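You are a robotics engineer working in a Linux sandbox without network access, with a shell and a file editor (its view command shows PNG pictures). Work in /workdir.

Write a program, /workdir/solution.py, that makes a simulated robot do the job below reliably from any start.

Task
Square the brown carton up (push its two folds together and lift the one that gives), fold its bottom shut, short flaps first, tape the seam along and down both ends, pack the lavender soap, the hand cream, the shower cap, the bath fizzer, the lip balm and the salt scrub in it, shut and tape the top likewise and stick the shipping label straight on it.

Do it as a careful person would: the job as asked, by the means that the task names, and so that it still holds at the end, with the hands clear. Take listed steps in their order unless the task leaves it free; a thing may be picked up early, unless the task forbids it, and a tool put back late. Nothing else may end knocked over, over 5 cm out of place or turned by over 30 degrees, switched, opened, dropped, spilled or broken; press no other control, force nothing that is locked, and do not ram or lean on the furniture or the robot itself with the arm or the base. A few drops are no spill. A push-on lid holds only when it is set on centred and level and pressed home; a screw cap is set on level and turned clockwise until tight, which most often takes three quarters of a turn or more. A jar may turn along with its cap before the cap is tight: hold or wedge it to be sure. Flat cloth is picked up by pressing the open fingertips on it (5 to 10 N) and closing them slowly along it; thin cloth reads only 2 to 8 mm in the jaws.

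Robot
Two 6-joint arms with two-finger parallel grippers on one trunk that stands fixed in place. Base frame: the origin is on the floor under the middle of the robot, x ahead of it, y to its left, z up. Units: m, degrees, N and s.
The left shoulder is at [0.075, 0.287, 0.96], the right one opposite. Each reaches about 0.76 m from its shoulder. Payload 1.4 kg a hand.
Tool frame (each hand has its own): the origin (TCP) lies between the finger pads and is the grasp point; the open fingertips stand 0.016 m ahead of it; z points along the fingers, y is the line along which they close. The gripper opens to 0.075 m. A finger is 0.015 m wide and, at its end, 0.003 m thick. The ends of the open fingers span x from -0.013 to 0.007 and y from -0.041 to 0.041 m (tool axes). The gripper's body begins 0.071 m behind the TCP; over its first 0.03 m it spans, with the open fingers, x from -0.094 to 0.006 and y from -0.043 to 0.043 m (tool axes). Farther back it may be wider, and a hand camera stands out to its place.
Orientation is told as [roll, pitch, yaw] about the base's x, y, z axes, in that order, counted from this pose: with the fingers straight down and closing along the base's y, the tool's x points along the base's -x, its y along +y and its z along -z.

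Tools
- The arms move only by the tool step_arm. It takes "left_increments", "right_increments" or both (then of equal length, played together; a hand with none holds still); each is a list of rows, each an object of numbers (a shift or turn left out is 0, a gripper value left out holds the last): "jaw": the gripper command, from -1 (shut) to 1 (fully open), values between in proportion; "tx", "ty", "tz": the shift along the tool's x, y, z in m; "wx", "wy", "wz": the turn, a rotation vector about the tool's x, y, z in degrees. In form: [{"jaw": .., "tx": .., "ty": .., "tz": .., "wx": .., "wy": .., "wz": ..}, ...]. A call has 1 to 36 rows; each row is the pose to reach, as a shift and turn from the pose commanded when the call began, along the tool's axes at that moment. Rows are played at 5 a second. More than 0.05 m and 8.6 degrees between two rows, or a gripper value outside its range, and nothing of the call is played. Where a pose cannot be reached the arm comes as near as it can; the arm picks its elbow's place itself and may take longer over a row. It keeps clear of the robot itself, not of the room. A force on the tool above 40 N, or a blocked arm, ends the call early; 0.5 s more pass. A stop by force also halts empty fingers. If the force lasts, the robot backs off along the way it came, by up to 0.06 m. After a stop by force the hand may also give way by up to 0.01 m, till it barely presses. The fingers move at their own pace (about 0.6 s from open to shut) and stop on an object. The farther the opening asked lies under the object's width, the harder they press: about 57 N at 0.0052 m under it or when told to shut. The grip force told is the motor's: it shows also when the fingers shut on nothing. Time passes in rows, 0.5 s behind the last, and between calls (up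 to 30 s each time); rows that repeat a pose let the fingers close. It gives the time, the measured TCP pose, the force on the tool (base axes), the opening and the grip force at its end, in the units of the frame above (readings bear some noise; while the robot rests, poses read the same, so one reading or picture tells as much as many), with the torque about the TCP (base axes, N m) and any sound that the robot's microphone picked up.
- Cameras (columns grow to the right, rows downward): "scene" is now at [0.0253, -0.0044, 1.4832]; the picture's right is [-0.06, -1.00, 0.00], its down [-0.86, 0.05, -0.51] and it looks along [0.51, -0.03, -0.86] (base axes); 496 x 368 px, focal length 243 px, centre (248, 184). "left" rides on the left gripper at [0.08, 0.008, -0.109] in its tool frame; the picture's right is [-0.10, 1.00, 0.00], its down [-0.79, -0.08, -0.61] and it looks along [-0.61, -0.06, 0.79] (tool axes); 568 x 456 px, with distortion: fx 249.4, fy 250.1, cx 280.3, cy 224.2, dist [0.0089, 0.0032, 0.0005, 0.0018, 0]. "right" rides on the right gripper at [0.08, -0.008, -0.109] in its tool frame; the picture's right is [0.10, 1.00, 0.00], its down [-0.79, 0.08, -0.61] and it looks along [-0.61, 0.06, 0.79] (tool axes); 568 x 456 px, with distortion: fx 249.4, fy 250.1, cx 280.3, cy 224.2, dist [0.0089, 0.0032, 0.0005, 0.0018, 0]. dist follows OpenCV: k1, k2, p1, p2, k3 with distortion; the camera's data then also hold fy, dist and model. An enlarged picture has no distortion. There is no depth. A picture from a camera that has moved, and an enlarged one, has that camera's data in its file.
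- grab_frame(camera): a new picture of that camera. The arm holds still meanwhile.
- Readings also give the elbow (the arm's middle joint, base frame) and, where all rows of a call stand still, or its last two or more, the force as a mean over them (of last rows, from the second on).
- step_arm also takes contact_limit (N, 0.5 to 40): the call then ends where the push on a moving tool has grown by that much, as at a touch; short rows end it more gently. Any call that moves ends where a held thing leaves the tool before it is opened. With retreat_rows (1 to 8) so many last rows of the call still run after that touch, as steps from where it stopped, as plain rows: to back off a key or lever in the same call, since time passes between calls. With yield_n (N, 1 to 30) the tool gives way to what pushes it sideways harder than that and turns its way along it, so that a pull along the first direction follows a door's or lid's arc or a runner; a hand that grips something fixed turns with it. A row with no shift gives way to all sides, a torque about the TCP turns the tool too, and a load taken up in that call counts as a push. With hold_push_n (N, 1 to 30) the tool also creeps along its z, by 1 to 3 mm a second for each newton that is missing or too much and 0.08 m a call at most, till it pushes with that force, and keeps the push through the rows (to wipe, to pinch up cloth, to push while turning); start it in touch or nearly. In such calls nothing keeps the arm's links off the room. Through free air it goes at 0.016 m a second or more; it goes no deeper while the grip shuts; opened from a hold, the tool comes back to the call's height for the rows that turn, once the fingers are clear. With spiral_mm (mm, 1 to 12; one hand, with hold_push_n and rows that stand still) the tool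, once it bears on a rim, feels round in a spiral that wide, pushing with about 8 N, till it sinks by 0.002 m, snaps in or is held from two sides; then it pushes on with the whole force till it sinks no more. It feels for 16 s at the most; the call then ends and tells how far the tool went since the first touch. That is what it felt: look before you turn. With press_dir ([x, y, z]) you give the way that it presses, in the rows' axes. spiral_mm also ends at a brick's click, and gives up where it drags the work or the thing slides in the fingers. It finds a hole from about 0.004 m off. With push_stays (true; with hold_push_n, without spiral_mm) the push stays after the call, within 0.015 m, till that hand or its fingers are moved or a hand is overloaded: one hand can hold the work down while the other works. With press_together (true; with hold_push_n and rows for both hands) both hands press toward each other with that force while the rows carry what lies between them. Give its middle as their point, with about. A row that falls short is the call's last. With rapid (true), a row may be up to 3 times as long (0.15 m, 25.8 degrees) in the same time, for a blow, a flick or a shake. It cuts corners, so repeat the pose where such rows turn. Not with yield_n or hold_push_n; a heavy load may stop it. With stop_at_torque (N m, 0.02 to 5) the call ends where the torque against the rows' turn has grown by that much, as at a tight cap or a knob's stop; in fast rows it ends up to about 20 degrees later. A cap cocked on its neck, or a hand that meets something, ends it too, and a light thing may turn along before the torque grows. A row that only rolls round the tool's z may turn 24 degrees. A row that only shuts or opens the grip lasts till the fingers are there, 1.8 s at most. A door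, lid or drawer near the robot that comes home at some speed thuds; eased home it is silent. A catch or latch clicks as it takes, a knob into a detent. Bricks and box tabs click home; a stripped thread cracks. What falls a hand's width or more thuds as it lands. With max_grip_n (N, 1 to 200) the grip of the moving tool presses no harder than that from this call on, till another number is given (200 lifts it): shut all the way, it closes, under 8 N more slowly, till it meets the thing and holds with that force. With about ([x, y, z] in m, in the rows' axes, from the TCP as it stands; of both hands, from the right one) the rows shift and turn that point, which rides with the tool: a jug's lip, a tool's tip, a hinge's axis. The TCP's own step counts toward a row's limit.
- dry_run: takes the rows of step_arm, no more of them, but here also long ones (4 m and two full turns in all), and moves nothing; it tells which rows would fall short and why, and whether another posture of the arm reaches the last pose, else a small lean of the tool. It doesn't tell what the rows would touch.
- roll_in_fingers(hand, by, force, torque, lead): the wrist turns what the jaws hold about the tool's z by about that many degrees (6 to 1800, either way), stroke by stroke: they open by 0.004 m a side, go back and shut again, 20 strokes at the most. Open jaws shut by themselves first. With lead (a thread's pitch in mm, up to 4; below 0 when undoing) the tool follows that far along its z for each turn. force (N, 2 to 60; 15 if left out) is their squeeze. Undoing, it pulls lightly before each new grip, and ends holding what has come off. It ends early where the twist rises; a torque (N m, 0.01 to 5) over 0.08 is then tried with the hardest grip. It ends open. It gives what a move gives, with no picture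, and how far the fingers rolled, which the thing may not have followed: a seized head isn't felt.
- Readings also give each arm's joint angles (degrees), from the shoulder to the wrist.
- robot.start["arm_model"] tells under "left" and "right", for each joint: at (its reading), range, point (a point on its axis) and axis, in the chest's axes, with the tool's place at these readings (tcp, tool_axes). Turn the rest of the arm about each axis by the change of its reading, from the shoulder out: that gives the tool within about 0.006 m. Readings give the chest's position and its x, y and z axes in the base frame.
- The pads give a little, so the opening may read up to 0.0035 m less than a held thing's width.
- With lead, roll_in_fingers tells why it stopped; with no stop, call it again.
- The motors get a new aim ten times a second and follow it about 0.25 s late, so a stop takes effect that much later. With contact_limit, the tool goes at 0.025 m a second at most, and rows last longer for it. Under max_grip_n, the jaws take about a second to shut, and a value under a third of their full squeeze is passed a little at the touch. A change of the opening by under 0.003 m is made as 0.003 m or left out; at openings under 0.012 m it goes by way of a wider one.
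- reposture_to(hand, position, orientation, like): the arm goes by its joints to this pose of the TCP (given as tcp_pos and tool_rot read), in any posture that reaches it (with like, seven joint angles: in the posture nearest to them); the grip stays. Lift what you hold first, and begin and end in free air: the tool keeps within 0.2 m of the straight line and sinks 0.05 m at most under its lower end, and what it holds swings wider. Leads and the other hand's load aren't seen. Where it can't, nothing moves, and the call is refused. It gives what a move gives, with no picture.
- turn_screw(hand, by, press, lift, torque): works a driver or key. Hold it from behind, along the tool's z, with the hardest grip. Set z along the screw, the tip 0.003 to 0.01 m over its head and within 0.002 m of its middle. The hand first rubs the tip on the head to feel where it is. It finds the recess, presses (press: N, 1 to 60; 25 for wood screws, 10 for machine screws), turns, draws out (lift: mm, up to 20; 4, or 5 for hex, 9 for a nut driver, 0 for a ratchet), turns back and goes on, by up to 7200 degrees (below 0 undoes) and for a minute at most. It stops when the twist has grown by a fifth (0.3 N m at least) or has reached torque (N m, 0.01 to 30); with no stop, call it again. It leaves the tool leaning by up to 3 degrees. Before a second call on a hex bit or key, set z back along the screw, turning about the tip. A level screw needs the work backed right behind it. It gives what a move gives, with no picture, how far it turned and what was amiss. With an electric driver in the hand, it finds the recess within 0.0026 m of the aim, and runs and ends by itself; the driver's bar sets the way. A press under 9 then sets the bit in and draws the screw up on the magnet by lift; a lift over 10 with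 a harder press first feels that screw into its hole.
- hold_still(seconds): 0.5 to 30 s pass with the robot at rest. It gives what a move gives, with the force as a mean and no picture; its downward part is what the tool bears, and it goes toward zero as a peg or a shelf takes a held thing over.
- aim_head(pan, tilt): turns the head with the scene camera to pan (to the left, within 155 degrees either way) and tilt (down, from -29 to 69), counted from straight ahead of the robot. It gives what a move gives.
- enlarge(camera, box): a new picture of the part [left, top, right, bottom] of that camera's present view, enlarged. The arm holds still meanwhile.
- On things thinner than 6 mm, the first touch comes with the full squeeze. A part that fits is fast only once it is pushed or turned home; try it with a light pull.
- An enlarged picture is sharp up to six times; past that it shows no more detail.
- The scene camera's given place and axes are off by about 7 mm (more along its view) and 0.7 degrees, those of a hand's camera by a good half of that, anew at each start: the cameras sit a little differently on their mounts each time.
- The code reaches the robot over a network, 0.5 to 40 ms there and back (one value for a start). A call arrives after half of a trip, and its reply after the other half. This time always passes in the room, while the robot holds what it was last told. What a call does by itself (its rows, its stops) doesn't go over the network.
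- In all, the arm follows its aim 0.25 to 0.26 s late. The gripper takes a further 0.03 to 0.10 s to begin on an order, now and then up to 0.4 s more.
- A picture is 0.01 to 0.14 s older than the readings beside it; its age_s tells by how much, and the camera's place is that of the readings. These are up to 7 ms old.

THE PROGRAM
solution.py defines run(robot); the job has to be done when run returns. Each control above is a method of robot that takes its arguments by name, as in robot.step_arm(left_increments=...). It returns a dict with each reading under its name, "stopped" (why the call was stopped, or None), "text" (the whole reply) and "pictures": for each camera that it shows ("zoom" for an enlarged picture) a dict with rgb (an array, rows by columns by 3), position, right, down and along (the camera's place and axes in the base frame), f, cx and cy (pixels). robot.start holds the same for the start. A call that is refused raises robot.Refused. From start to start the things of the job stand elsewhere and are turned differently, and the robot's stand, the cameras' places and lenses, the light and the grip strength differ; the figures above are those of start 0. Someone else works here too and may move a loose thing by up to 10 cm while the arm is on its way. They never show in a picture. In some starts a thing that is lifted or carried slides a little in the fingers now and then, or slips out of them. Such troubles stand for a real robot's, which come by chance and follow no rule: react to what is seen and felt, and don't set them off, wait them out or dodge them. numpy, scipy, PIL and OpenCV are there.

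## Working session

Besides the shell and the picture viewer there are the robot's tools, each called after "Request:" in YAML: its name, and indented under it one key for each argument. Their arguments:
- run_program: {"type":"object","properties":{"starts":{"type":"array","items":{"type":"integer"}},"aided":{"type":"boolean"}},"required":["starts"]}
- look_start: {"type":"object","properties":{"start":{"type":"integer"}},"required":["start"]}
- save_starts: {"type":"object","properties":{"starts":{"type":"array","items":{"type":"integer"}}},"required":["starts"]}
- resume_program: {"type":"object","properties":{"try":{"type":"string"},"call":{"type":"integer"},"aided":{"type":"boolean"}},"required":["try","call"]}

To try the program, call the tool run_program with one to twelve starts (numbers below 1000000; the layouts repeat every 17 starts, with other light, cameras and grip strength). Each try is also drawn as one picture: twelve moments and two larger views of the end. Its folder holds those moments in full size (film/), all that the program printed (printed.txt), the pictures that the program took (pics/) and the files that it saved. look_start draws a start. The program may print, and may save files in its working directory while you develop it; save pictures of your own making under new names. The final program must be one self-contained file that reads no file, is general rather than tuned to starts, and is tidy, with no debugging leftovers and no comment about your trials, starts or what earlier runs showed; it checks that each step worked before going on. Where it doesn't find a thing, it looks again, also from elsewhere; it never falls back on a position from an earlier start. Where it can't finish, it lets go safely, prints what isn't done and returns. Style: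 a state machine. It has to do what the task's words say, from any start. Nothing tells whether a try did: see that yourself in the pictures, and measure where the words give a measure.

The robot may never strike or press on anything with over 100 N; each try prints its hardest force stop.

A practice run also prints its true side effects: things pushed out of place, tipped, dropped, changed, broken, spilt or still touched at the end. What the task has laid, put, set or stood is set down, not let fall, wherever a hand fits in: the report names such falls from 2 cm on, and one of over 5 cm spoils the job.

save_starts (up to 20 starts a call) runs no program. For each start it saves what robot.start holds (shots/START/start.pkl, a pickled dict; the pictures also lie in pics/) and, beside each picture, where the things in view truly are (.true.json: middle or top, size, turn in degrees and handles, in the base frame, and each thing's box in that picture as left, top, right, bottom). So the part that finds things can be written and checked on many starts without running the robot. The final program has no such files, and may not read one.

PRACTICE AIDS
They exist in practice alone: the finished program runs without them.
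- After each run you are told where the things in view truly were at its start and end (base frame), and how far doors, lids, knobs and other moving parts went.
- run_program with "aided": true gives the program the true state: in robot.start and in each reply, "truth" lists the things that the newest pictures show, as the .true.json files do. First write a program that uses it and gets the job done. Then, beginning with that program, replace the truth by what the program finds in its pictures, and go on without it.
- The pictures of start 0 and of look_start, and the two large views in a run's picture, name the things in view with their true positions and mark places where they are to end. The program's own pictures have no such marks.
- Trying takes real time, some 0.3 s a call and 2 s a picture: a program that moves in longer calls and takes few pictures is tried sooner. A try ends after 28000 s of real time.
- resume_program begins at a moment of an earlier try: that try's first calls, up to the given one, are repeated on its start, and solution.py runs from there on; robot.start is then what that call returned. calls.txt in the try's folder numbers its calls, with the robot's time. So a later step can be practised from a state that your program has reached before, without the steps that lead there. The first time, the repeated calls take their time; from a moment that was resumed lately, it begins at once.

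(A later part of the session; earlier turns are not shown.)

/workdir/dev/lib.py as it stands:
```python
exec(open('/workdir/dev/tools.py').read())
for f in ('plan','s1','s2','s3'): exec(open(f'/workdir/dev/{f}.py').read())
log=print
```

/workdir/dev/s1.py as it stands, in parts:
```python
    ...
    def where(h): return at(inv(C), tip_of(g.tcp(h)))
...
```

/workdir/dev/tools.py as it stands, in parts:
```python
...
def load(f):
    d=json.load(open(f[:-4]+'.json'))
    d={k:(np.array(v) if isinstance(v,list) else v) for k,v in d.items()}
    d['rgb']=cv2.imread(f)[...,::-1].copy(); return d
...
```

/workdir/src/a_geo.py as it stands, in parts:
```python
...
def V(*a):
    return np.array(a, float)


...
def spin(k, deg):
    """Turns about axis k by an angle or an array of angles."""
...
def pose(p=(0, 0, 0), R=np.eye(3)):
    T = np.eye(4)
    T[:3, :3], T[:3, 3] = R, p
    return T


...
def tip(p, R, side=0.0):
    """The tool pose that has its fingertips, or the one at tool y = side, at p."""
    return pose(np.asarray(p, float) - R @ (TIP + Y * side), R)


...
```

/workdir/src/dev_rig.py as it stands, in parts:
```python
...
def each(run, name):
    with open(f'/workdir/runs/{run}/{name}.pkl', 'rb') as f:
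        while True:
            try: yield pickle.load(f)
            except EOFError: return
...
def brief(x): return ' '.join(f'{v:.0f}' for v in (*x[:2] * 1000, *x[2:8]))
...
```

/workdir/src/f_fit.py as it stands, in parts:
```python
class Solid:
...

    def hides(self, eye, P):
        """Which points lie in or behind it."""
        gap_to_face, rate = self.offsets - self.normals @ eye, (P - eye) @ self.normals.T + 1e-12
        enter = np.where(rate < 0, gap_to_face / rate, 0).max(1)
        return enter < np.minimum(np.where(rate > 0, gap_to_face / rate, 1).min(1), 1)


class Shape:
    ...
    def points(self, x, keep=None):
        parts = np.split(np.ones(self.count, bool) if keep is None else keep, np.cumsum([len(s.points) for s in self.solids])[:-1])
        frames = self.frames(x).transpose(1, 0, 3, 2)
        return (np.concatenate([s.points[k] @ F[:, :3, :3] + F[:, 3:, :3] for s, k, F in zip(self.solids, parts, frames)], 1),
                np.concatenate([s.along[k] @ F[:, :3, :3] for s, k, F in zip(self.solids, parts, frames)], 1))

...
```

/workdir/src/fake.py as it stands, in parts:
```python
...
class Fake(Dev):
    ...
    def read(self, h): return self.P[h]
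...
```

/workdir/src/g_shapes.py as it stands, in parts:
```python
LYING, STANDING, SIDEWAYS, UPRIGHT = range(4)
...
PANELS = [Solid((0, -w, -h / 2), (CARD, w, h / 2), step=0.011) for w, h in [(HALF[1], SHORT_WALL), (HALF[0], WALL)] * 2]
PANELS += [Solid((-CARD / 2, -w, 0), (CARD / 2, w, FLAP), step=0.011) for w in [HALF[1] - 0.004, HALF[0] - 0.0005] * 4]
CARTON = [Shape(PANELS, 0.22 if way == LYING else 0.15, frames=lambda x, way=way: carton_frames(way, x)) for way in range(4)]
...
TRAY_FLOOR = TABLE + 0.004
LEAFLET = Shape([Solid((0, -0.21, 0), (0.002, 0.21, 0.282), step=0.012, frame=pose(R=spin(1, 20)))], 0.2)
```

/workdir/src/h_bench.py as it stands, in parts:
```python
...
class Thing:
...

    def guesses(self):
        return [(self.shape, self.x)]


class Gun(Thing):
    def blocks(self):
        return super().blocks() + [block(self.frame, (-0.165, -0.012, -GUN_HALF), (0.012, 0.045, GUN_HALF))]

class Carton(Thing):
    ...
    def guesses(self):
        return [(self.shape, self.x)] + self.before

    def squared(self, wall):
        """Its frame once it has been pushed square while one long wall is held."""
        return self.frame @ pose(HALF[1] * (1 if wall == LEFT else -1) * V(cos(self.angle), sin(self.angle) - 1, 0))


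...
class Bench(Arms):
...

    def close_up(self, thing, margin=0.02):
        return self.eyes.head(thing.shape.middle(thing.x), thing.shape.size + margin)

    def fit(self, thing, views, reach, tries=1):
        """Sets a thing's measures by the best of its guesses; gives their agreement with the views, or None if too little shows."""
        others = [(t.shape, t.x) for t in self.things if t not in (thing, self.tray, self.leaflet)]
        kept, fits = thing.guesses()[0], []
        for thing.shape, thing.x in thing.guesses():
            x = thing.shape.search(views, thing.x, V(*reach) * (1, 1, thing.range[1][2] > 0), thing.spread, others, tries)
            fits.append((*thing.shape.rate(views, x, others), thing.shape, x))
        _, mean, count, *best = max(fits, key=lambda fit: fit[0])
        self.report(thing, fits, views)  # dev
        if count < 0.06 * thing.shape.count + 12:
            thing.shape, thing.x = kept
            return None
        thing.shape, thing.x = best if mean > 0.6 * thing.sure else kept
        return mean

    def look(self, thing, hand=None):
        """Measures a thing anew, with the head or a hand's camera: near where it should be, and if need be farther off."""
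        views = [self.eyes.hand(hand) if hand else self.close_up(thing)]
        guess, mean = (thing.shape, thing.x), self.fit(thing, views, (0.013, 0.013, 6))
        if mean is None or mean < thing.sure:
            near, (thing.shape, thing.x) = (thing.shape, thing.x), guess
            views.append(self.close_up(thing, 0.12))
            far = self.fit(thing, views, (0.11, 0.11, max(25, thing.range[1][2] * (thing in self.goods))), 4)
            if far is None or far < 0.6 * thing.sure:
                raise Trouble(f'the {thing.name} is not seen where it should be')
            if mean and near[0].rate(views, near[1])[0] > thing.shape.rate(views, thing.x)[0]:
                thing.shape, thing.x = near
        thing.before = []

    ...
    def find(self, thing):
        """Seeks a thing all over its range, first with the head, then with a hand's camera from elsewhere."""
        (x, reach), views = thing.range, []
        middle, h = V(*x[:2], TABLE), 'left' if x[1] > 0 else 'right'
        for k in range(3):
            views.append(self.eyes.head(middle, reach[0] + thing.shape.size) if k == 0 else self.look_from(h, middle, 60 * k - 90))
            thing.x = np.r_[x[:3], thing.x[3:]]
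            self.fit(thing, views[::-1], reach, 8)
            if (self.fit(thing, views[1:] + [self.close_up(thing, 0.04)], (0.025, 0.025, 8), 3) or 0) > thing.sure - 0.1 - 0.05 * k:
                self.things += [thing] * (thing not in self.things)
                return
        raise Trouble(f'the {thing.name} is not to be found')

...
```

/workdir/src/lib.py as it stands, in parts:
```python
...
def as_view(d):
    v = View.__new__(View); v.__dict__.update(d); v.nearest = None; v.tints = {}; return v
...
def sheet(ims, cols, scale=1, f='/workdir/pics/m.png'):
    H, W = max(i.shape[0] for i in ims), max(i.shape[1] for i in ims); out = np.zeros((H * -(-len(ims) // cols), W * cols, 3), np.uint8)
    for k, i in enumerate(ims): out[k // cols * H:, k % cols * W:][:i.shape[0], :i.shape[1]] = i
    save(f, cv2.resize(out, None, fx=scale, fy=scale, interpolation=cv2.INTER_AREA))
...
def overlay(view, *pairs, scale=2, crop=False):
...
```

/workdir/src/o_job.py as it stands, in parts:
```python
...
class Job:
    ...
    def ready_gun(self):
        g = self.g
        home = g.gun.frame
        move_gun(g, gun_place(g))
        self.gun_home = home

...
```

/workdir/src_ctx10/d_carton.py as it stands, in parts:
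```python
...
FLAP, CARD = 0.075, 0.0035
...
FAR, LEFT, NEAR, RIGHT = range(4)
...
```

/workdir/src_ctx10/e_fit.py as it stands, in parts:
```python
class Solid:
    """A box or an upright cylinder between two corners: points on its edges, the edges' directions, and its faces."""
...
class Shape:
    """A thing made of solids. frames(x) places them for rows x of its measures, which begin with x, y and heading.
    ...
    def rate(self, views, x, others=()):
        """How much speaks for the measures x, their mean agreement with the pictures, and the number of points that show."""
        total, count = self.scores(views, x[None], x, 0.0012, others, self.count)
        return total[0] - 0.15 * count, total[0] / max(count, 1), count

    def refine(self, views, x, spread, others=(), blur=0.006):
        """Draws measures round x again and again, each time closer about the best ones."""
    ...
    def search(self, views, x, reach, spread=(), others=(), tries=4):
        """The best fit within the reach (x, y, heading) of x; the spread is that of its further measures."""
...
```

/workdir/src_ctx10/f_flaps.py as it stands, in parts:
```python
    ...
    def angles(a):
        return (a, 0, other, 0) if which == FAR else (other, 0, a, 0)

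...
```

```bash
cd /workdir; ls runs/072_start11/pics | tr '\n' ' '; cat mont.py; sed -n '/== far_flap/,$p' runs/072_start1/log.txt;  sed -n '/== stand/,$p' runs/072_start8/log.txt; tail -22 runs/072_start9/log.txt
```

```text
000_left.json 000_left.png 000_right.json 000_right.png 000_scene.json 000_scene.png 002_scene.json 002_scene.png 006_zoom.json 006_zoom.png 007_zoom.json 007_zoom.png 008_zoom.json 008_zoom.png 009_zoom.json 009_zoom.png 011_left.json 011_left.png 012_right.json 012_right.png 015_left.json 015_left.png 016_right.json 016_right.png 018_left.json 018_left.png 019_right.json 019_right.png 022_left.json 022_left.png 023_right.json 023_right.png 025_left.json 025_left.png 026_right.json 026_right.png 029_left.json 029_left.png 030_right.json 030_right.png 032_left.json 032_left.png 033_right.json 033_right.png 036_left.json 036_left.png 037_right.json 037_right.png 040_left.json 040_left.png 041_right.json 041_right.png 043_left.json 043_left.png 044_right.json 044_right.png 047_left.json 047_left.png 048_right.json 048_right.png 051_left.json 051_left.png 052_right.json 052_right.png 054_zoom.json 054_zoom.png 056_zoom.json 056_zoom.png 057_zoom.json 057_zoom.png 058_zoom.json 058_zoom.png 059_zoom.json 059_zoom.png 060_zoom.json 060_zoom.png 062_zoom.json 062_zoom.png 063_zoom.json 063_zoom.png 064_zoom.json 064_zoom.png 065_zoom.json 065_zoom.png 066_zoom.json 066_zoom.png 067_zoom.json 067_zoom.png 068_zoom.json 068_zoom.png 069_zoom.json 069_zoom.png 071_zoom.json 071_zoom.png 072_zoom.json 072_zoom.png 073_zoom.json 073_zoom.png 074_zoom.json 074_zoom.png 075_zoom.json 075_zoom.png 076_zoom.json 076_zoom.png 077_zoom.json 077_zoom.png 078_zoom.json 078_zoom.png 079_zoom.json 079_zoom.png 084_zoom.json 084_zoom.png 095_zoom.json 095_zoom.png 096_zoom.json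 096_zoom.png 101_zoom.json 101_zoom.png 102_zoom.json 102_zoom.png 114_zoom.json 114_zoom.png 119_zoom.json 119_zoom.png 123_zoom.json 123_zoom.png 130_zoom.json 130_zoom.png 135_zoom.json 135_zoom.png 136_zoom.json 136_zoom.png 148_zoom.json 148_zoom.png 154_zoom.json 154_zoom.png 160_zoom.json 160_zoom.png 163_zoom.json 163_zoom.png 169_zoom.json 169_zoom.png 174_zoom.json 174_zoom.png 179_zoom.json 179_zoom.png 181_left.json 181_left.png 196_zoom.json 196_zoom.png 197_zoom.json 197_zoom.png 207_zoom.json 207_zoom.png 219_zoom.json 219_zoom.png 227_zoom.json 227_zoom.png 229_zoom.json 229_zoom.png 239_zoom.json 239_zoom.png 250_zoom.json 250_zoom.png 258_zoom.json 258_zoom.png 265_zoom.json 265_zoom.png 281_zoom.json 281_zoom.png 285_zoom.json 285_zoom.png 289_zoom.json 289_zoom.png 290_zoom.json 290_zoom.png import sys, cv2, numpy as np
def mont(files, out, cols=3, scale=1.0):
    ims=[cv2.imread(f) for f in files]
    h=max(i.shape[0] for i in ims); w=max(i.shape[1] for i in ims)
    rows=(len(ims)+cols-1)//cols
    M=np.zeros((rows*h,cols*w,3),np.uint8)
    for k,i in enumerate(ims):
        i=i.copy()
        cv2.putText(i,files[k].split('/')[-1][:-4] if 'shots' not in files[k] else files[k].split('/')[1],(4,16),0,0.55,(0,255,255),2)
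        M[k//cols*h:k//cols*h+i.shape[0],k%cols*w:k%cols*w+i.shape[1]]=i
    if scale!=1: M=cv2.resize(M,None,fx=scale,fy=scale,interpolation=cv2.INTER_AREA if scale<1 else cv2.INTER_CUBIC)
    cv2.imwrite(out,M)
if __name__=='__main__':
    mont(sys.argv[4:],sys.argv[1],int(sys.argv[2]),float(sys.argv[3]))
== far_flap call 166 t 212 cpu 38
   trace left 5.0 13/24 14/9 15/12 16/14 17/16 18/18 20/21 23/12 27/17 19/15 25/13 25/11 26/14 27/14
   choose pinch right 62 room 52 clear 60 apart 33
   pinch (np.float64(-0.039999999999999994), 40, 90)
      [168] see carton: 443 25 34 73 1 1 1 -6 r0.60 n613 | true 440 25 34 73 0 0 -0 -6
      [169] see carton: 443 25 34 73 -0 1 1 -6 r0.55 n1225 | true 440 25 34 73 0 0 -0 -6
[172] pinch r [430 -70 965] e[-1  1 -1] 0d F[2 2 0] w3
   trace left 4.6 12/26 13/9 14/12 15/14 16/16 18/18 20/21 22/22 25/16 31/20 20/24 24/13 26/13 26/13
   check  left room [10. 11. 12. 15. 17. 18. 17. 16.] apart [49 34 29 33 36 39 41 40]
[175] 3 l [122 -37 227] e[ 5 -1  2] 1d F[-5  5 -3] w40 | r [-40 -76 225] e[0 0 1] 0d F[ 4 -1  0] w3
[177] 5 l [107 -38 229] e[ 4 -2  5] 2d F[-5  3 -3] w40 | r [-39 -74 226] e[1 1 1] 1d F[ 4  0 -1] w3
      [178] snap 415 13 34 95 14 0 -0 -0
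[181] 8 l [ 87 -42 225] e[12 -6 12] 4d F[-3 -5 -7] w40 | r [-40 -74 225] e[0 1 0] 0d F[ 5  2 -3] w3
[185] 11 l [ 10  16 168] e[-46  25  -8] 12d F[ 1 -4 -1] w0 | r [-45 -74 225] e[-4  1  0] 1d F[ 2  0 -7] w3
[188] 14 l [ 42   1 144] e[-24   1   4] 6d F[ 12  -3 -11] w0 | r [-28 -83 230] e[12 -7  5] 4d F[-9  0  4] w3
      [189] snap 448 15 27 87 96 -1 -2 -1
   choose release right 6 room 43 clear 60 apart 60
      [196] see carton: 443 17 31 84 -5 -2 -1 -4 r0.65 n610 (303) (308) | true 440 17 31 85 49 -2 -1 -4
TROUBLE far_flap the flap has sprung back
[196]  l [300 326 983] e[ 0 -4 -1] 1d F[-1 -1  0] w0 | r [ 297 -329  984] e[-3  1  0] 1d F[-2  0 -1] w35
== stand call 134 t 160 cpu 28
   choose stand_up right 95 room 21 clear 43 apart 60
   stand (-0.02, 20, 42, -1)
      [136] see carton: 406 70 14 84 -3 1 2 -5 r0.72 n419 | true 406 77 14 80 0 0 0 0
[141] pinched r [313  15 930] e[5 6 1] 2d F[-1  0  0] w4
      [142] snap 402 83 11 76 0 -8 0 0
[145] stood r [419 -51 984] e[ 3  8 15] 4d F[  7   4 -34] w2
      [146] snap 400 35 33 76 0 0 0 -7
   choose release right 6 room 17 clear 60 apart 60
      [151] see carton: 407 31 34 76 -2 1 0 -1 r0.66 n633 (320) (30) | true 404 28 35 76 0 0 0 -1
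== ready_gun call 151 t 184 cpu 29
      [153] see tape gun: 560 439 9 r0.78 n178 | true 559 439 10
[156] gun l [-234   33  -20] e[ 1  1 -1] 0d F[-3 -2  0] w22
== far_flap call 163 t 200 cpu 30
   trace left 4.0 17/21 18/8 19/11 20/13 21/15 22/18 24/20 27/12 17/16 23/15 29/13 29/11 30/14 31/14
   choose pinch right 62 room 60 clear 60 apart 33
   pinch (np.float64(-0.039999999999999994), 40, 90)
      [165] see carton: 407 31 34 76 -1 0 0 -0 r0.66 n622 | true 404 28 35 76 0 0 0 -1
[168] pinch r [400 -63 965] e[-1  1 -1] 0d F[1 0 0] w3
   trace left 4.0 18/25 19/10 20/12 21/15 22/17 23/19 25/21 27/22 30/16 37/20 25/24 30/13 31/13 32/13
   check  left room [16. 17. 18. 20. 22. 23. 23. 21.] apart [49 35 30 34 38 41 43 43]
[171] 3 l [120 -35 223] e[ 2  1 -1] 1d F[-3  2  0] w40 | r [-40 -76 225] e[1 0 0] 0d F[-1  1 -6] w3
[173] 5 l [107 -37 226] e[ 4 -1  1] 2d F[-6  5  0] w40 | r [-40 -76 225] e[1 0 0] 0d F[ 6  1 -2] w3
      [174] snap 382 14 35 96 12 0 0 -0
[177] 8 l [ 92 -40 225] e[17 -4 12] 5d F[-5 -3 -2] w40 | r [-41 -76 225] e[-1  0  0] 0d F[ 3  0 -7] w3
[181] 11 l [ 92 -14 193] e[36 -5 17] 10d F[-17  -2 -18] w0 | r [-46 -74 224] e[-6  2 -1] 1d F[10  2 -8] w3
   call 184 | stopped in row 1 (left hand): the force on the tool passed its limit at 40 N (the readings are from after the stop); the commanded pose is now the measured one
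TROUBLE far_flap stopped in row 1 (left hand): the force on the tool passed its limit at 40 N (the readings are from after the stop); the commanded pose is now the measured one
[184]  l [493  70 907] e[0 0 0] 0d F[-2 -1 -5] w0 | r [397 -67 965] e[0 0 0] 0d F[1 2 0] w3
   adjust 4091 median 0.4 [152 188 153  95 129 188 116 172  80 142 154  94 173 150  79 188  33 157  73 138 126 162 111 216  85] rest [0.3 0.4 0.3 1.5 1.1 1.5] [1 1 2 2 1 1 1 3 2 2 3 1 2 2 3 3 1 1 2 2 2 1 3 1 1]
   adjust 4851 median 0.43 [205 179 142  99 142 179 118 178  76 135 157 128 190 147  80 189  58 151  86 143 131 159 110 220  82] rest [0.4 0.4 0.4 1.7 1.2 1.5] [1 1 2 2 1 1 2 3 2 1 4 2 3 2 3 4 1 1 2 3 1 2 3 1 2]
   calib head [  0 -14   5] [-1.37  0.32 -0.04] left [-5  4  8] [ 0.28  0.2   0.27 -2.04  0.91  5.6 ] [-1  0 -7] [0 0 0] right [ 9 -1  5] [ 0.14  0.32  0.1   1.6  -0.07  1.63] [ 3 -1 -1] [0 0 0]
== survey call 45 t 62 cpu 8
      [46] see tape gun: 512 401 -12 r0.89 n272 | true 513 401 -11
      [47] see tape gun: 512 402 -11 r0.88 n272 | true 513 401 -11
      [48] see label feeder: 541 268 -8 r0.92 n203 | true 543 267 -8
      [49] see label feeder: 541 268 -8 r0.88 n203 | true 543 267 -8
      [50] see carton: 380 159 15 3 1 -4 -0 1 r0.78 n441 | true 379 160 16 90 nan nan nan nan
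      [51] see carton: 379 160 16 1 0 -5 -0 0 r0.66 n443 | true 379 160 16 90 nan nan nan nan
      [52] see tray: 363 -276 70 r0.81 n165 
      [53] see tray: 364 -277 70 r0.85 n165 
      [54] see leaflet: 755 90 1 r0.56 n197 
      [55] see leaflet: 754 89 1 r0.60 n197 
   choose look_from left 1963 room 14 clear -4 apart 60
      [58] see leaflet: 708 92 1 r0.48 n251 | true 710 87 1
      [59] see leaflet: 699 93 2 r0.45 n249 
   choose look_from left 1853 room 22 clear -2 apart 60
      [62] see leaflet: 708 92 1 r0.45 n367 | true 710 87 1
      [63] see leaflet: 699 92 2 r0.40 n337 
TROUBLE survey the leaflet is not to be found
[63]  l [102 620 981] e[ 2  0 -3] 1d F[ 0 -4  0] w75 | r [ 110 -615  988] e[ 0 -1  0] 0d F[1 0 0] w75
```

```bash
cd /workdir; python3 mont.py pics/m.png 3 1 runs/072_start11/pics/{196,207,219,227}_zoom.png $(ls runs/072_start1/pics/*zoom.png | tail -3) $(ls runs/072_start8/pics/*zoom.png | tail -1) runs/072_start8/film/$(ls runs/072_start8/film | tail -1); ls runs/072_start8/film
```

```text
00_0s.png
01_16s.png
02_30s.png
03_52s.png
04_74s.png
05_94s.png
06_105s.png
07_124s.png
08_147s.png
09_176s.png
10_196s.png
11_224s.png
```

View /workdir/pics/m.png

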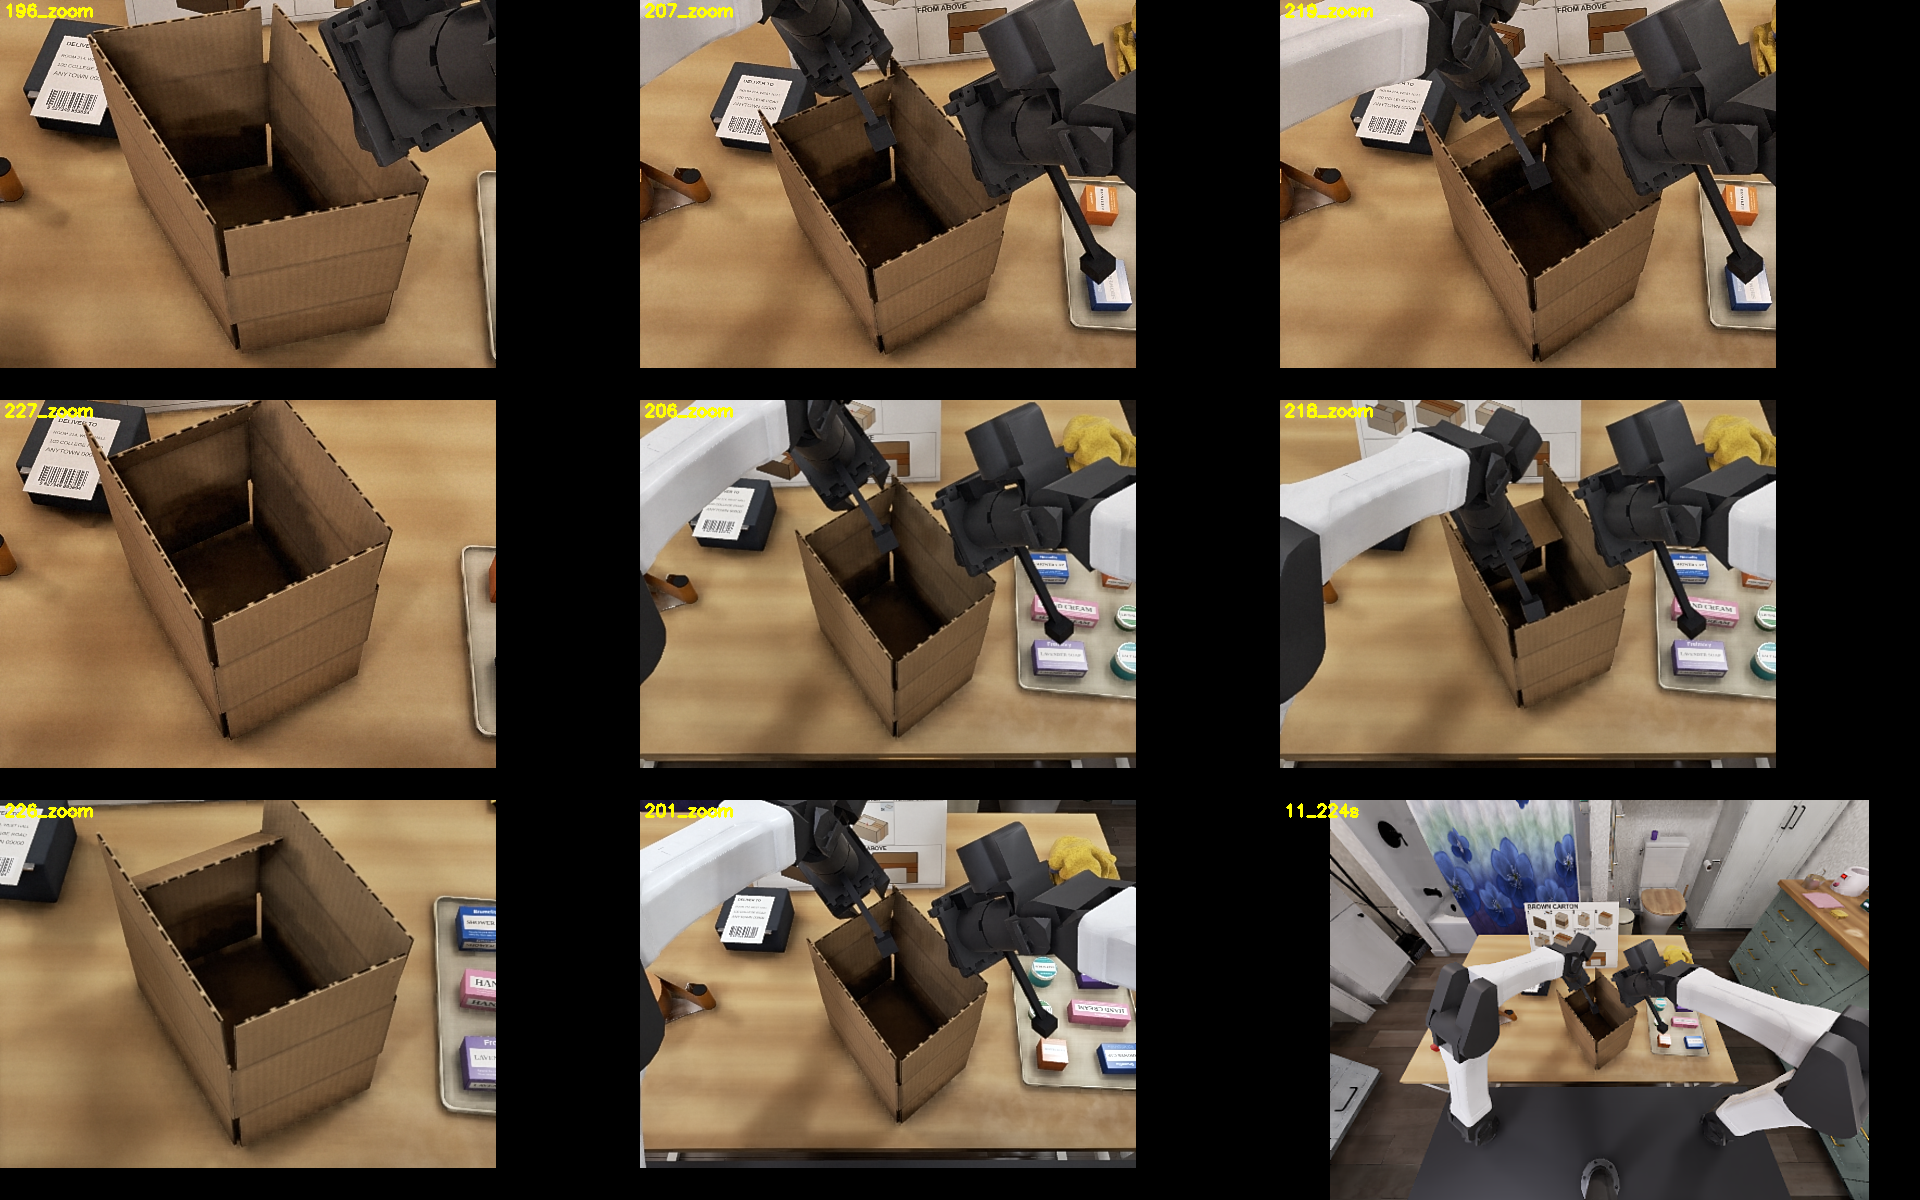

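```bash
cd /workdir/src
cat >> lib.py <<'E'
def fits(run):
    for n, name, way, x0, x, true, vs in each(run, 'fits'):
        yield n, name, way, x0, x, true, [as_view(dict(T=T, eye=T[:3, 3], f=f, c=c, arms=arms, rgb=cv2.imdecode(png, 1))) for T, f, c, arms, png in vs]
E
cat > /tmp/t.py <<'E'
exec(open('/workdir/src/lib.py').read())
ims=[]
for run in ('072_start11','072_start1','072_start8'):
    for n,name,way,x0,x,true,vs in fits(run):
        if name=='carton' and way==STANDING and len(vs)==1 and n>190:
            print(run,n,brief(x),'|',brief(true))
            sh=CARTON[way]
            for k in (0,2):
                A=np.arange(-20,136,5); out=[]
                for a in A:
                    y=x.copy(); y[4+k]=a; out.append(sh.rate(vs,y)[0])
                print('  ',k,np.round(V(*out)-max(out)).astype(int))
            y=x.copy(); y[3:8]=np.where(np.isnan(true[3:8]),x[3:8],true[3:8]); ims.append(overlay(vs[0],(sh,y),scale=1.5))
for n,name,way,x0,x,true,vs in fits('072_start9'):
    if name=='leaflet' and n in (55,58): ims.append(overlay(vs[0],(LEAFLET,x),scale=1.2))
sheet(ims,3)
E
python3 /tmp/t.py
```

```text
072_start11 197 423 34 30 87 74 0 1 -4 | 421 33 31 87 31 -1 0 nan
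   0 [-21 -20 -19 -20 -17 -19 -17 -15 -13 -14   0 -11 -18 -29 -33 -36 -35 -32 -29 -30 -28 -39 -44 -50 -46 -50 -45 -41 -41 -40 -41 -37]
   2 [-36 -37 -35 -29   0 -20 -25 -31 -31 -36 -35 -36 -38 -40 -45 -46 -44 -42 -45 -42 -42 -36 -36 -39 -37 -40 -39 -38 -36 -37 -29 -32]
072_start11 199 423 34 30 86 79 -0 0 -5 | 421 33 31 87 31 -1 0 -4
   0 [-17 -17 -15 -16 -16 -16 -15  -6  -9 -11   0 -11  -5 -12 -20 -22 -22 -22 -19 -19 -16 -21 -29 -31 -28 -28 -27 -26 -28 -26 -26 -22]
   2 [-35 -35 -30 -25   0 -19 -23 -30 -32 -31 -32 -32 -36 -38 -40 -38 -37 -38 -41 -35 -40 -38 -37 -34 -35 -33 -34 -36 -37 -32 -28 -28]
072_start11 226 422 26 28 89 81 0 59 -4 | 420 24 28 90 nan -0 68 -4
   0 [-22 -21 -20 -19 -20 -17 -14  -9 -11 -11   0 -13 -17 -29 -35 -37 -39 -40 -38 -31 -32 -46 -49 -49 -50 -53 -53 -52 -50 -50 -52 -42]
   2 [-32 -31 -32 -26 -31 -34 -33 -30 -26 -25 -25 -24 -23 -23 -15  -3   0  -2 -14 -29 -31 -33 -33 -32 -33 -35 -35 -35 -35 -36 -36 -33]
072_start11 255 410 54 29 90 84 -5 59 1 | 404 58 33 86 31 -0 68 nan
   0 [-14 -12 -13 -12 -16 -10  -6  -3  -3 -10  -1 -10   0 -15 -15 -17 -17 -16  -5  -7 -12 -22 -28 -28 -22 -23 -21 -19 -18 -18 -21 -19]
   2 [-36 -35 -40 -34 -30 -31 -32 -31 -30 -30 -28 -29 -26 -25 -18  -4   0  -3 -11 -23 -24 -26 -29 -29 -30 -32 -35 -38 -39 -39 -37 -27]
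072_start1 196 443 17 31 84 -5 -2 -1 -4 | 440 17 31 85 49 -2 -1 -4
   0 [ -1  -1  -2  -2  -5  -4  -4  -7  -6  -9  -9  -7  -9 -13   0 -22 -23 -19 -23 -17 -20 -25 -30 -33 -38 -39 -38 -33 -32 -31 -29 -21]
   2 [-32 -31 -31 -22   0 -26 -29 -33 -36 -38 -36 -37 -38 -44 -44 -41 -40 -41 -40 -42 -42 -43 -39 -41 -40 -38 -36 -38 -37 -35 -28 -27]
```

View /workdir/pics/m.png

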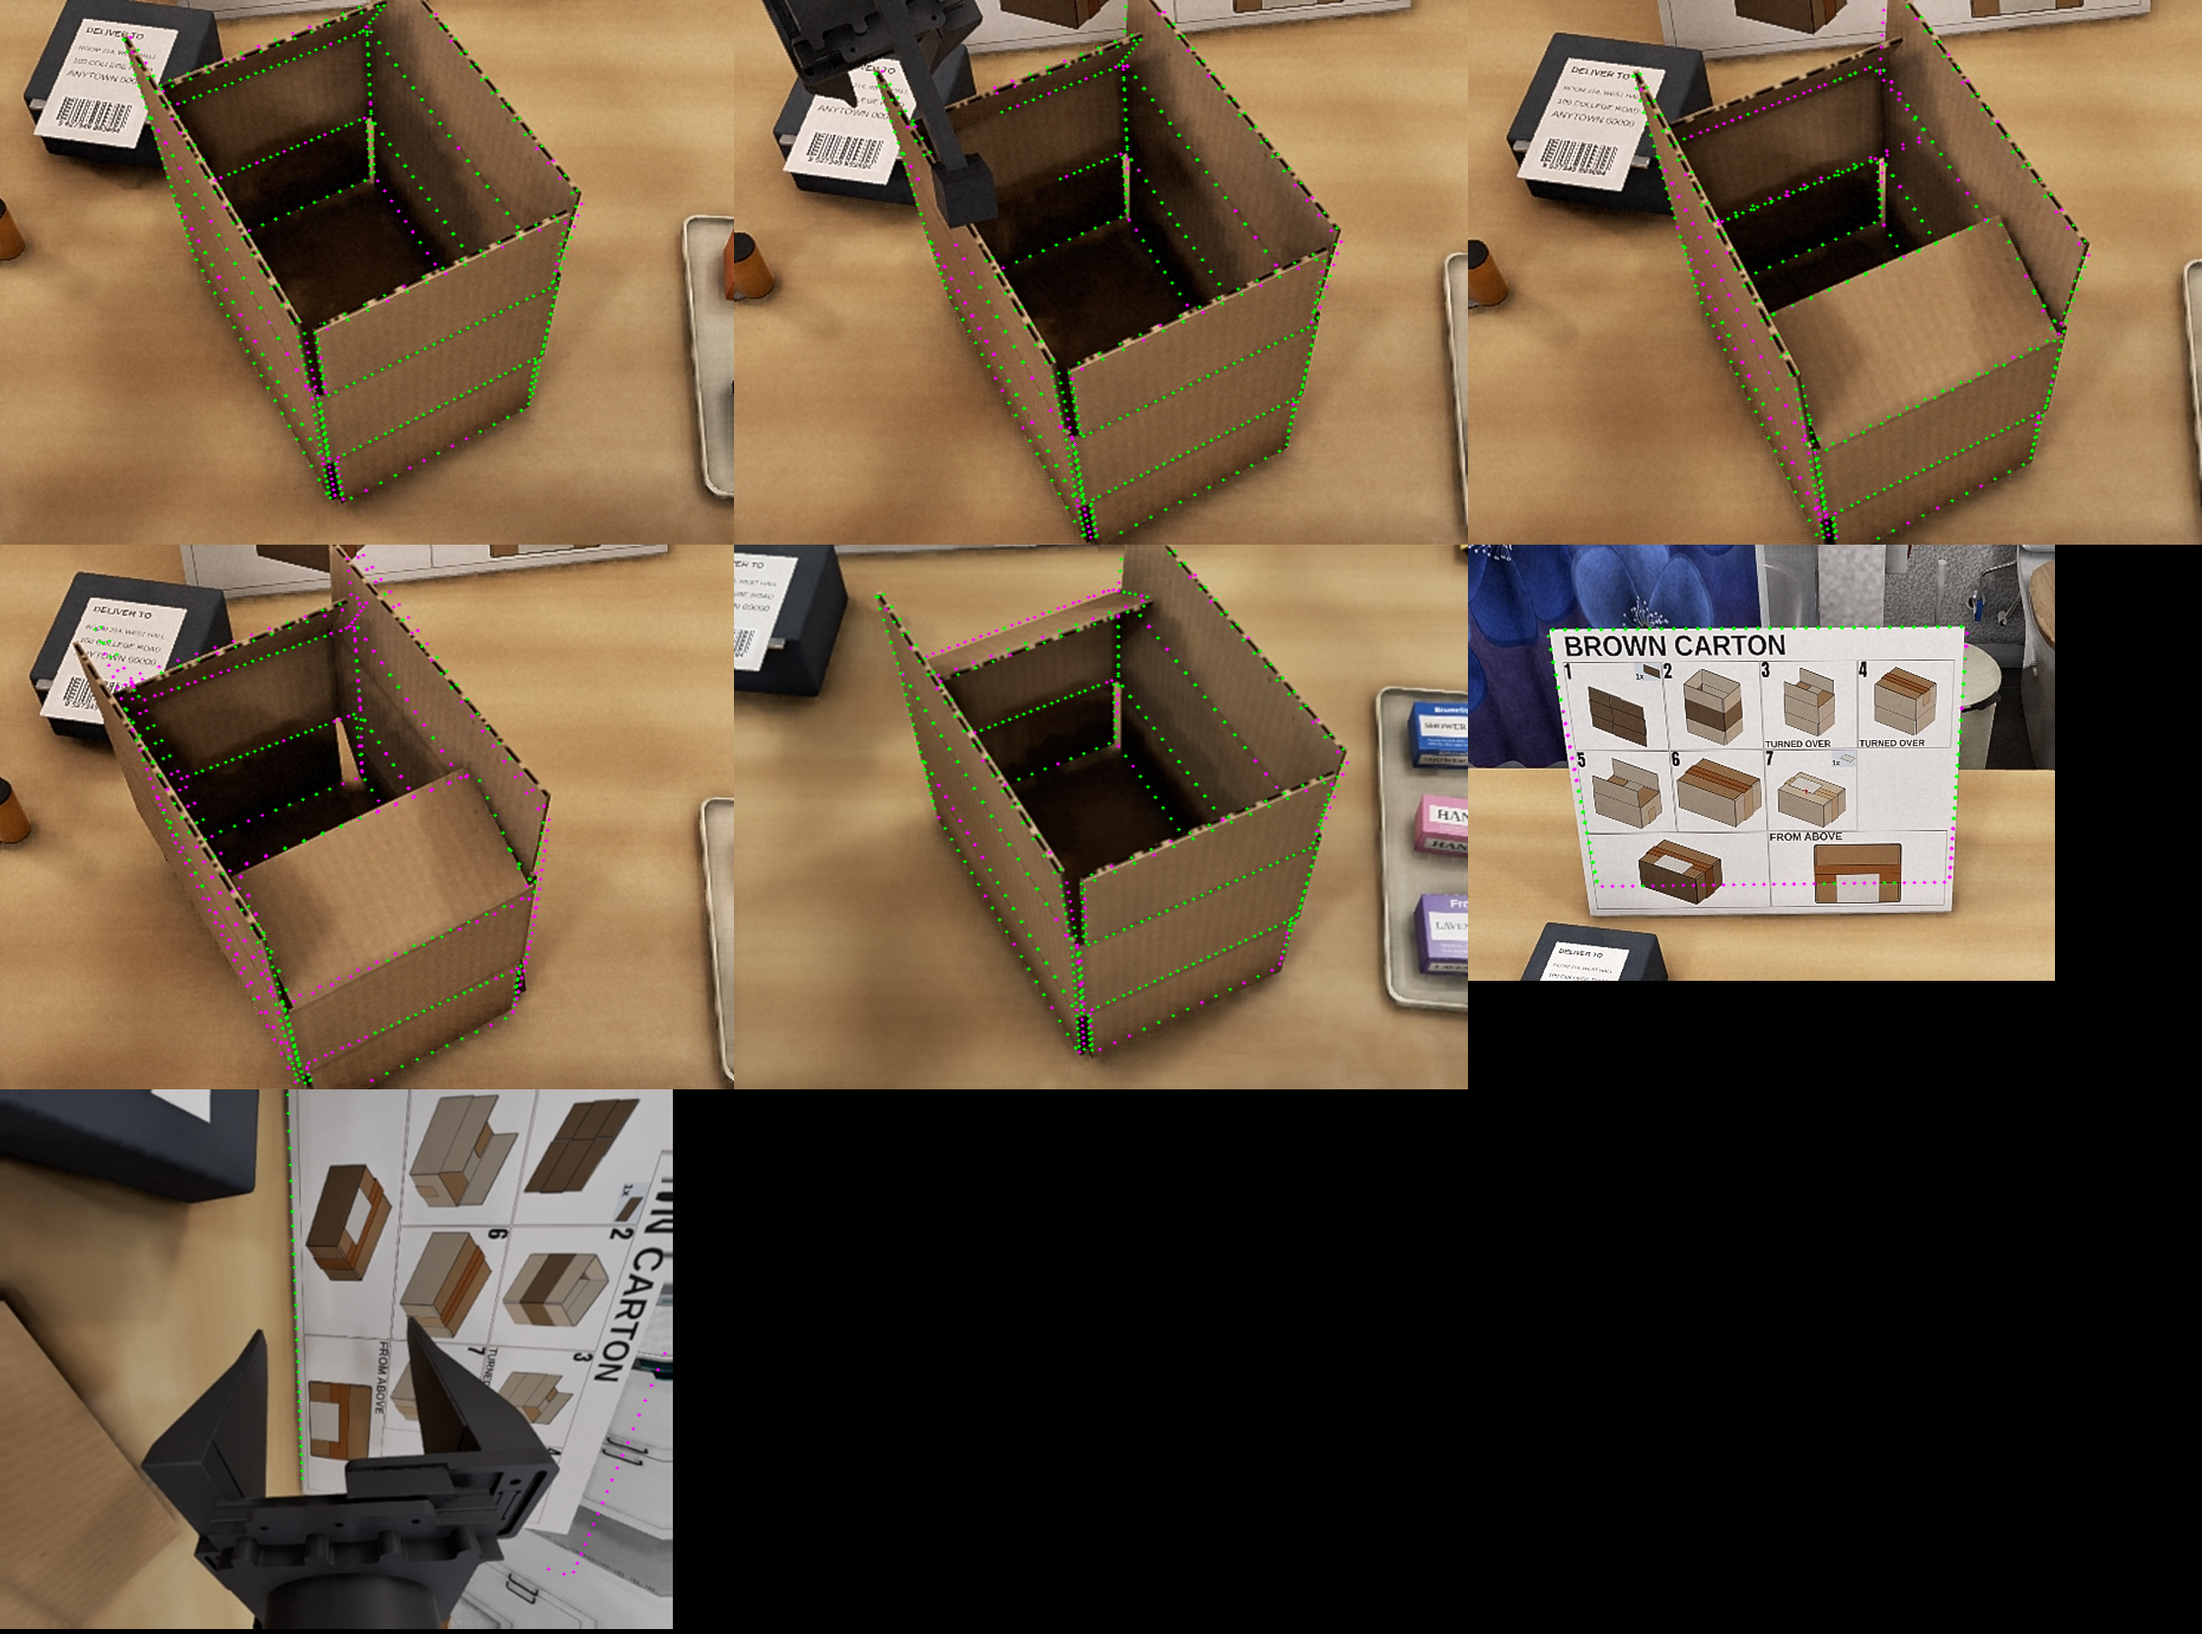

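```bash
cd /workdir/src; cat > /tmp/t.py <<'E'
exec(open('/workdir/src/lib.py').read())
F={n:(x,vs) for n,name,way,x0,x,true,vs in fits('072_start9') if name=='leaflet'}
vs=F[55][1]+F[62][1][:2]
best=[]
for tilt in (10,15,20,25,30,35):
  for L in (.27,.28,.29,.3,.31,.32):
    for w in (.19,.2,.21):
        sh=Shape([Solid((0, -w, 0), (0.002, w, L), step=0.012, frame=pose(R=spin(1, tilt)))], 0.2)
        x=sh.refine(vs,V(.705,.089,1),V(.008,.005,1))
        best.append((sh.rate(vs,x)[1].round(2),tilt,L,w,brief(x)))
print(*sorted(best)[::-1][:8],sep='\n')
E
python3 /tmp/t.py; python3 - <<'E'
import json,glob
for f in sorted(glob.glob('/workdir/shots/*/pics/*.true.json'))[:60]:
    for t in json.load(open(f)) if isinstance(json.load(open(f)),list) else json.load(open(f)).get('things',[]):
        if 'leaflet' in t['name']: print(f[14:],t); break
E
```

```text
(np.float64(0.79), 30, 0.27, 0.21, '708 90 1')
(np.float64(0.75), 30, 0.3, 0.21, '708 90 1')
(np.float64(0.74), 30, 0.27, 0.2, '707 90 1')
(np.float64(0.71), 35, 0.27, 0.21, '707 88 1')
(np.float64(0.66), 30, 0.29, 0.21, '708 90 1')
(np.float64(0.65), 30, 0.3, 0.2, '708 90 1')
(np.float64(0.64), 35, 0.27, 0.2, '707 87 1')
(np.float64(0.64), 30, 0.32, 0.21, '708 90 1')
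```

```bash
cd /workdir/src; cat > /tmp/t.py <<'E'
exec(open('/workdir/src/lib.py').read())
ims=[]
for run in ('072_start9','072_start11','072_start1','072_start8'):
    F=[(n,x,vs) for n,name,way,x0,x,true,vs in fits(run) if name=='leaflet']
    vs=F[1][2]+(F[4][2][:2] if len(F)>4 else [])
    best=[]
    for tilt in (28,30,32):
      for L in (.265,.27,.275,.28):
        for w in (.205,.21):
            sh=Shape([Solid((0, -w, 0), (0.002, w, L), step=0.012, frame=pose(R=spin(1, tilt)))], 0.2)
            x=sh.search(vs,F[1][1]-V(.045,0,0),(.02,.01,0),tries=1); x=sh.refine(vs,x,V(.003,.003,1.5))
            best.append((float(sh.rate(vs,x)[1].round(2)),tilt,L,w,brief(x),sh,x))
    best.sort(key=lambda b:-b[0]); print(run,*[b[:5] for b in best[:4]],sep='\n'); ims.append(overlay(vs[0],best[0][5:],scale=1.2))
sheet(ims,2)
E
python3 /tmp/t.py
```

```text
072_start9
(0.81, 32, 0.27, 0.205, '707 84 1')
(0.8, 32, 0.27, 0.21, '707 90 1')
(0.79, 30, 0.27, 0.205, '708 85 1')
(0.79, 30, 0.27, 0.21, '708 90 1')
072_start11
(0.82, 30, 0.27, 0.205, '743 -20 8')
(0.81, 30, 0.27, 0.21, '742 -14 8')
(0.77, 32, 0.265, 0.21, '756 -18 8')
(0.77, 32, 0.27, 0.205, '743 -20 8')
072_start1
(0.83, 30, 0.27, 0.21, '773 132 2')
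(0.83, 32, 0.27, 0.205, '773 126 3')
(0.82, 30, 0.27, 0.205, '773 127 2')
(0.81, 32, 0.27, 0.21, '773 132 3')
072_start8
(0.82, 32, 0.265, 0.21, '764 116 2')
(0.81, 30, 0.27, 0.205, '751 113 2')
(0.8, 30, 0.27, 0.21, '750 119 2')
(0.79, 28, 0.27, 0.205, '751 114 1')
```

```bash
cd /workdir/src; python3 - <<'E'
import re
def sub(f,a,b,n=1):
    s=open(f).read(); assert s.count(a)>=1,(f,a); open(f,'w').write(s.replace(a,b) if n==0 else s.replace(a,b,n))
sub('g_shapes.py',"(0.002, 0.21, 0.282), step=0.012, frame=pose(R=spin(1, 20))","(0.002, 0.21, 0.297), step=0.012, frame=pose(R=spin(1, 30))")
sub('g_shapes.py',"PANELS += [Solid((-CARD / 2, -w, 0), (CARD / 2, w, FLAP), step=0.011) for","PANELS += [Solid((-CARD / 2, -w, 0), (CARD / 2, w, FLAP), step=0.011).above(0.001) for")
sub('f_fit.py','''    def hides(self, eye, P):
        """Which points lie in or behind it."""''','''    def above(self, z):
        """Leaves out the edges up to a height."""
        self.points, self.along = (a[self.points[:, 2] > z] for a in (self.points, self.along))
        return self

    def hides(self, eye, P):
        """Which points lie in or behind it."""''')
sub('h_bench.py','''    def guesses(self):
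        return [(self.shape, self.x)]

''','''    def guesses(self):
        return [(self.shape, self.x)]

    def search(self, views, reach, others, tries):
        return self.shape.search(views, self.x, V(*reach) * (1, 1, self.range[1][2] > 0), self.spread, others, tries)

''')
sub('h_bench.py','''    def squared(self, wall):''','''    def search(self, views, reach, others, tries):
        """The walls first; then each upper flap is tried at all angles."""
        x = super().search(views, reach, others, tries)
        if self.way in (STANDING, UPRIGHT):
            for k in (4 + RIGHT, 4 + LEFT, 4 + NEAR, 4 + FAR):
                rows = np.tile(x, (36, 1))
                rows[1:, k] = np.arange(-9, 96, 3)
                x = max(rows, key=lambda y: self.shape.rate(views, y, others)[0] - min(abs(y[k] - self.x[k]) / 8, 4))
            x = self.shape.refine(views, x, np.r_[0.002, 0.002, 1, V(*self.spread) / 4], others, 0.002)
        return x

    def squared(self, wall):''')
sub('h_bench.py',"x = thing.shape.search(views, thing.x, V(*reach) * (1, 1, thing.range[1][2] > 0), thing.spread, others, tries)","x = thing.search(views, reach, others, tries)")
sub('h_bench.py',"def close_up(self, thing, margin=0.02)","def close_up(self, thing, margin=0.035)")
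sub('h_bench.py',"self.close_up(thing, 0.04)","self.close_up(thing)")
E
cat > /tmp/ed.py <<'E'
def sub(f,a,b,n=1):
    f='/workdir/src/'+f; s=open(f).read(); assert s.count(a)>=1,(f,a); open(f,'w').write(s.replace(a,b) if n==0 else s.replace(a,b,n))
def between(f,a,b,new):
    f='/workdir/src/'+f; s=open(f).read(); i=s.index(a); j=s.index(b,i+1) if b else len(s); open(f,'w').write(s[:i]+new+s[j:])
E
cp /tmp/ed.py /workdir/dev/ed.py
cat > /tmp/t.py <<'E'
exec(open('/workdir/src/lib.py').read())
for run in ('072_start11','072_start1','072_start8','072_start9'):
    for n,name,way,x0,x,true,vs in fits(run):
        if name=='leaflet' and len(vs)==1:
            y=LEAFLET.search(vs,V(.76,.05,0),(.18,.2,20),tries=8); print(n,brief(y),LEAFLET.rate(vs,y)[1])
        if name=='carton' and way==STANDING and len(vs)==1:
            c=Carton(); c.shape=CARTON[way]; c.x=x.copy(); c.x[4]=67 if n>190 else 0; t=time.time(); y=c.search(vs,(.013,.013,6),[],1)
            print(run,n,brief(y),round(c.shape.rate(vs,y)[1],2),'|',brief(true),round(time.time()-t,1))
E
python3 /tmp/t.py
```

```text
54 741 -14 8 0.7236028149832705
55 752 -10 8 0.723251873680646
072_start11 154 418 30 32 69 1 0 1 -6 0.61 | 414 29 32 70 0 0 -0 -5 1.1
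072_start11 169 418 30 32 69 0 -0 0 -5 0.59 | 414 29 32 70 0 0 -0 -5 1.2
072_start11 197 423 34 30 87 31 -0 0 -5 0.7 | 421 33 31 87 31 -1 0 nan 1.2
072_start11 199 423 34 30 87 31 -1 1 -5 0.69 | 421 33 31 87 31 -1 0 -4 1.2
072_start11 226 422 26 28 89 31 0 59 -5 0.7 | 420 24 28 90 nan -0 68 -4 1.1
072_start11 255 407 60 33 86 31 0 60 -3 0.71 | 404 58 33 86 31 -0 68 nan 1.1
54 773 130 3 0.7021706948327548
55 781 132 3 0.7688785845925292
072_start1 154 442 25 34 73 -0 2 2 -7 0.65 | 440 25 34 73 0 0 -0 -6 1.0
072_start1 168 443 25 34 73 1 1 1 -6 0.61 | 440 25 34 73 0 0 -0 -6 1.0
072_start1 196 442 17 31 84 49 -1 -0 -5 0.66 | 440 17 31 85 49 -2 -1 -4 1.1
54 749 118 2 0.7056574402661675
55 761 123 1 0.7463180732245756
072_start8 151 407 31 34 75 1 0 -0 -1 0.69 | 404 28 35 76 0 0 0 -1 1.1
072_start8 165 407 31 35 75 1 0 -1 -1 0.67 | 404 28 35 76 0 0 0 -1 1.0
54 708 89 1 0.762223817693526
55 716 90 1 0.8017345260949651
```

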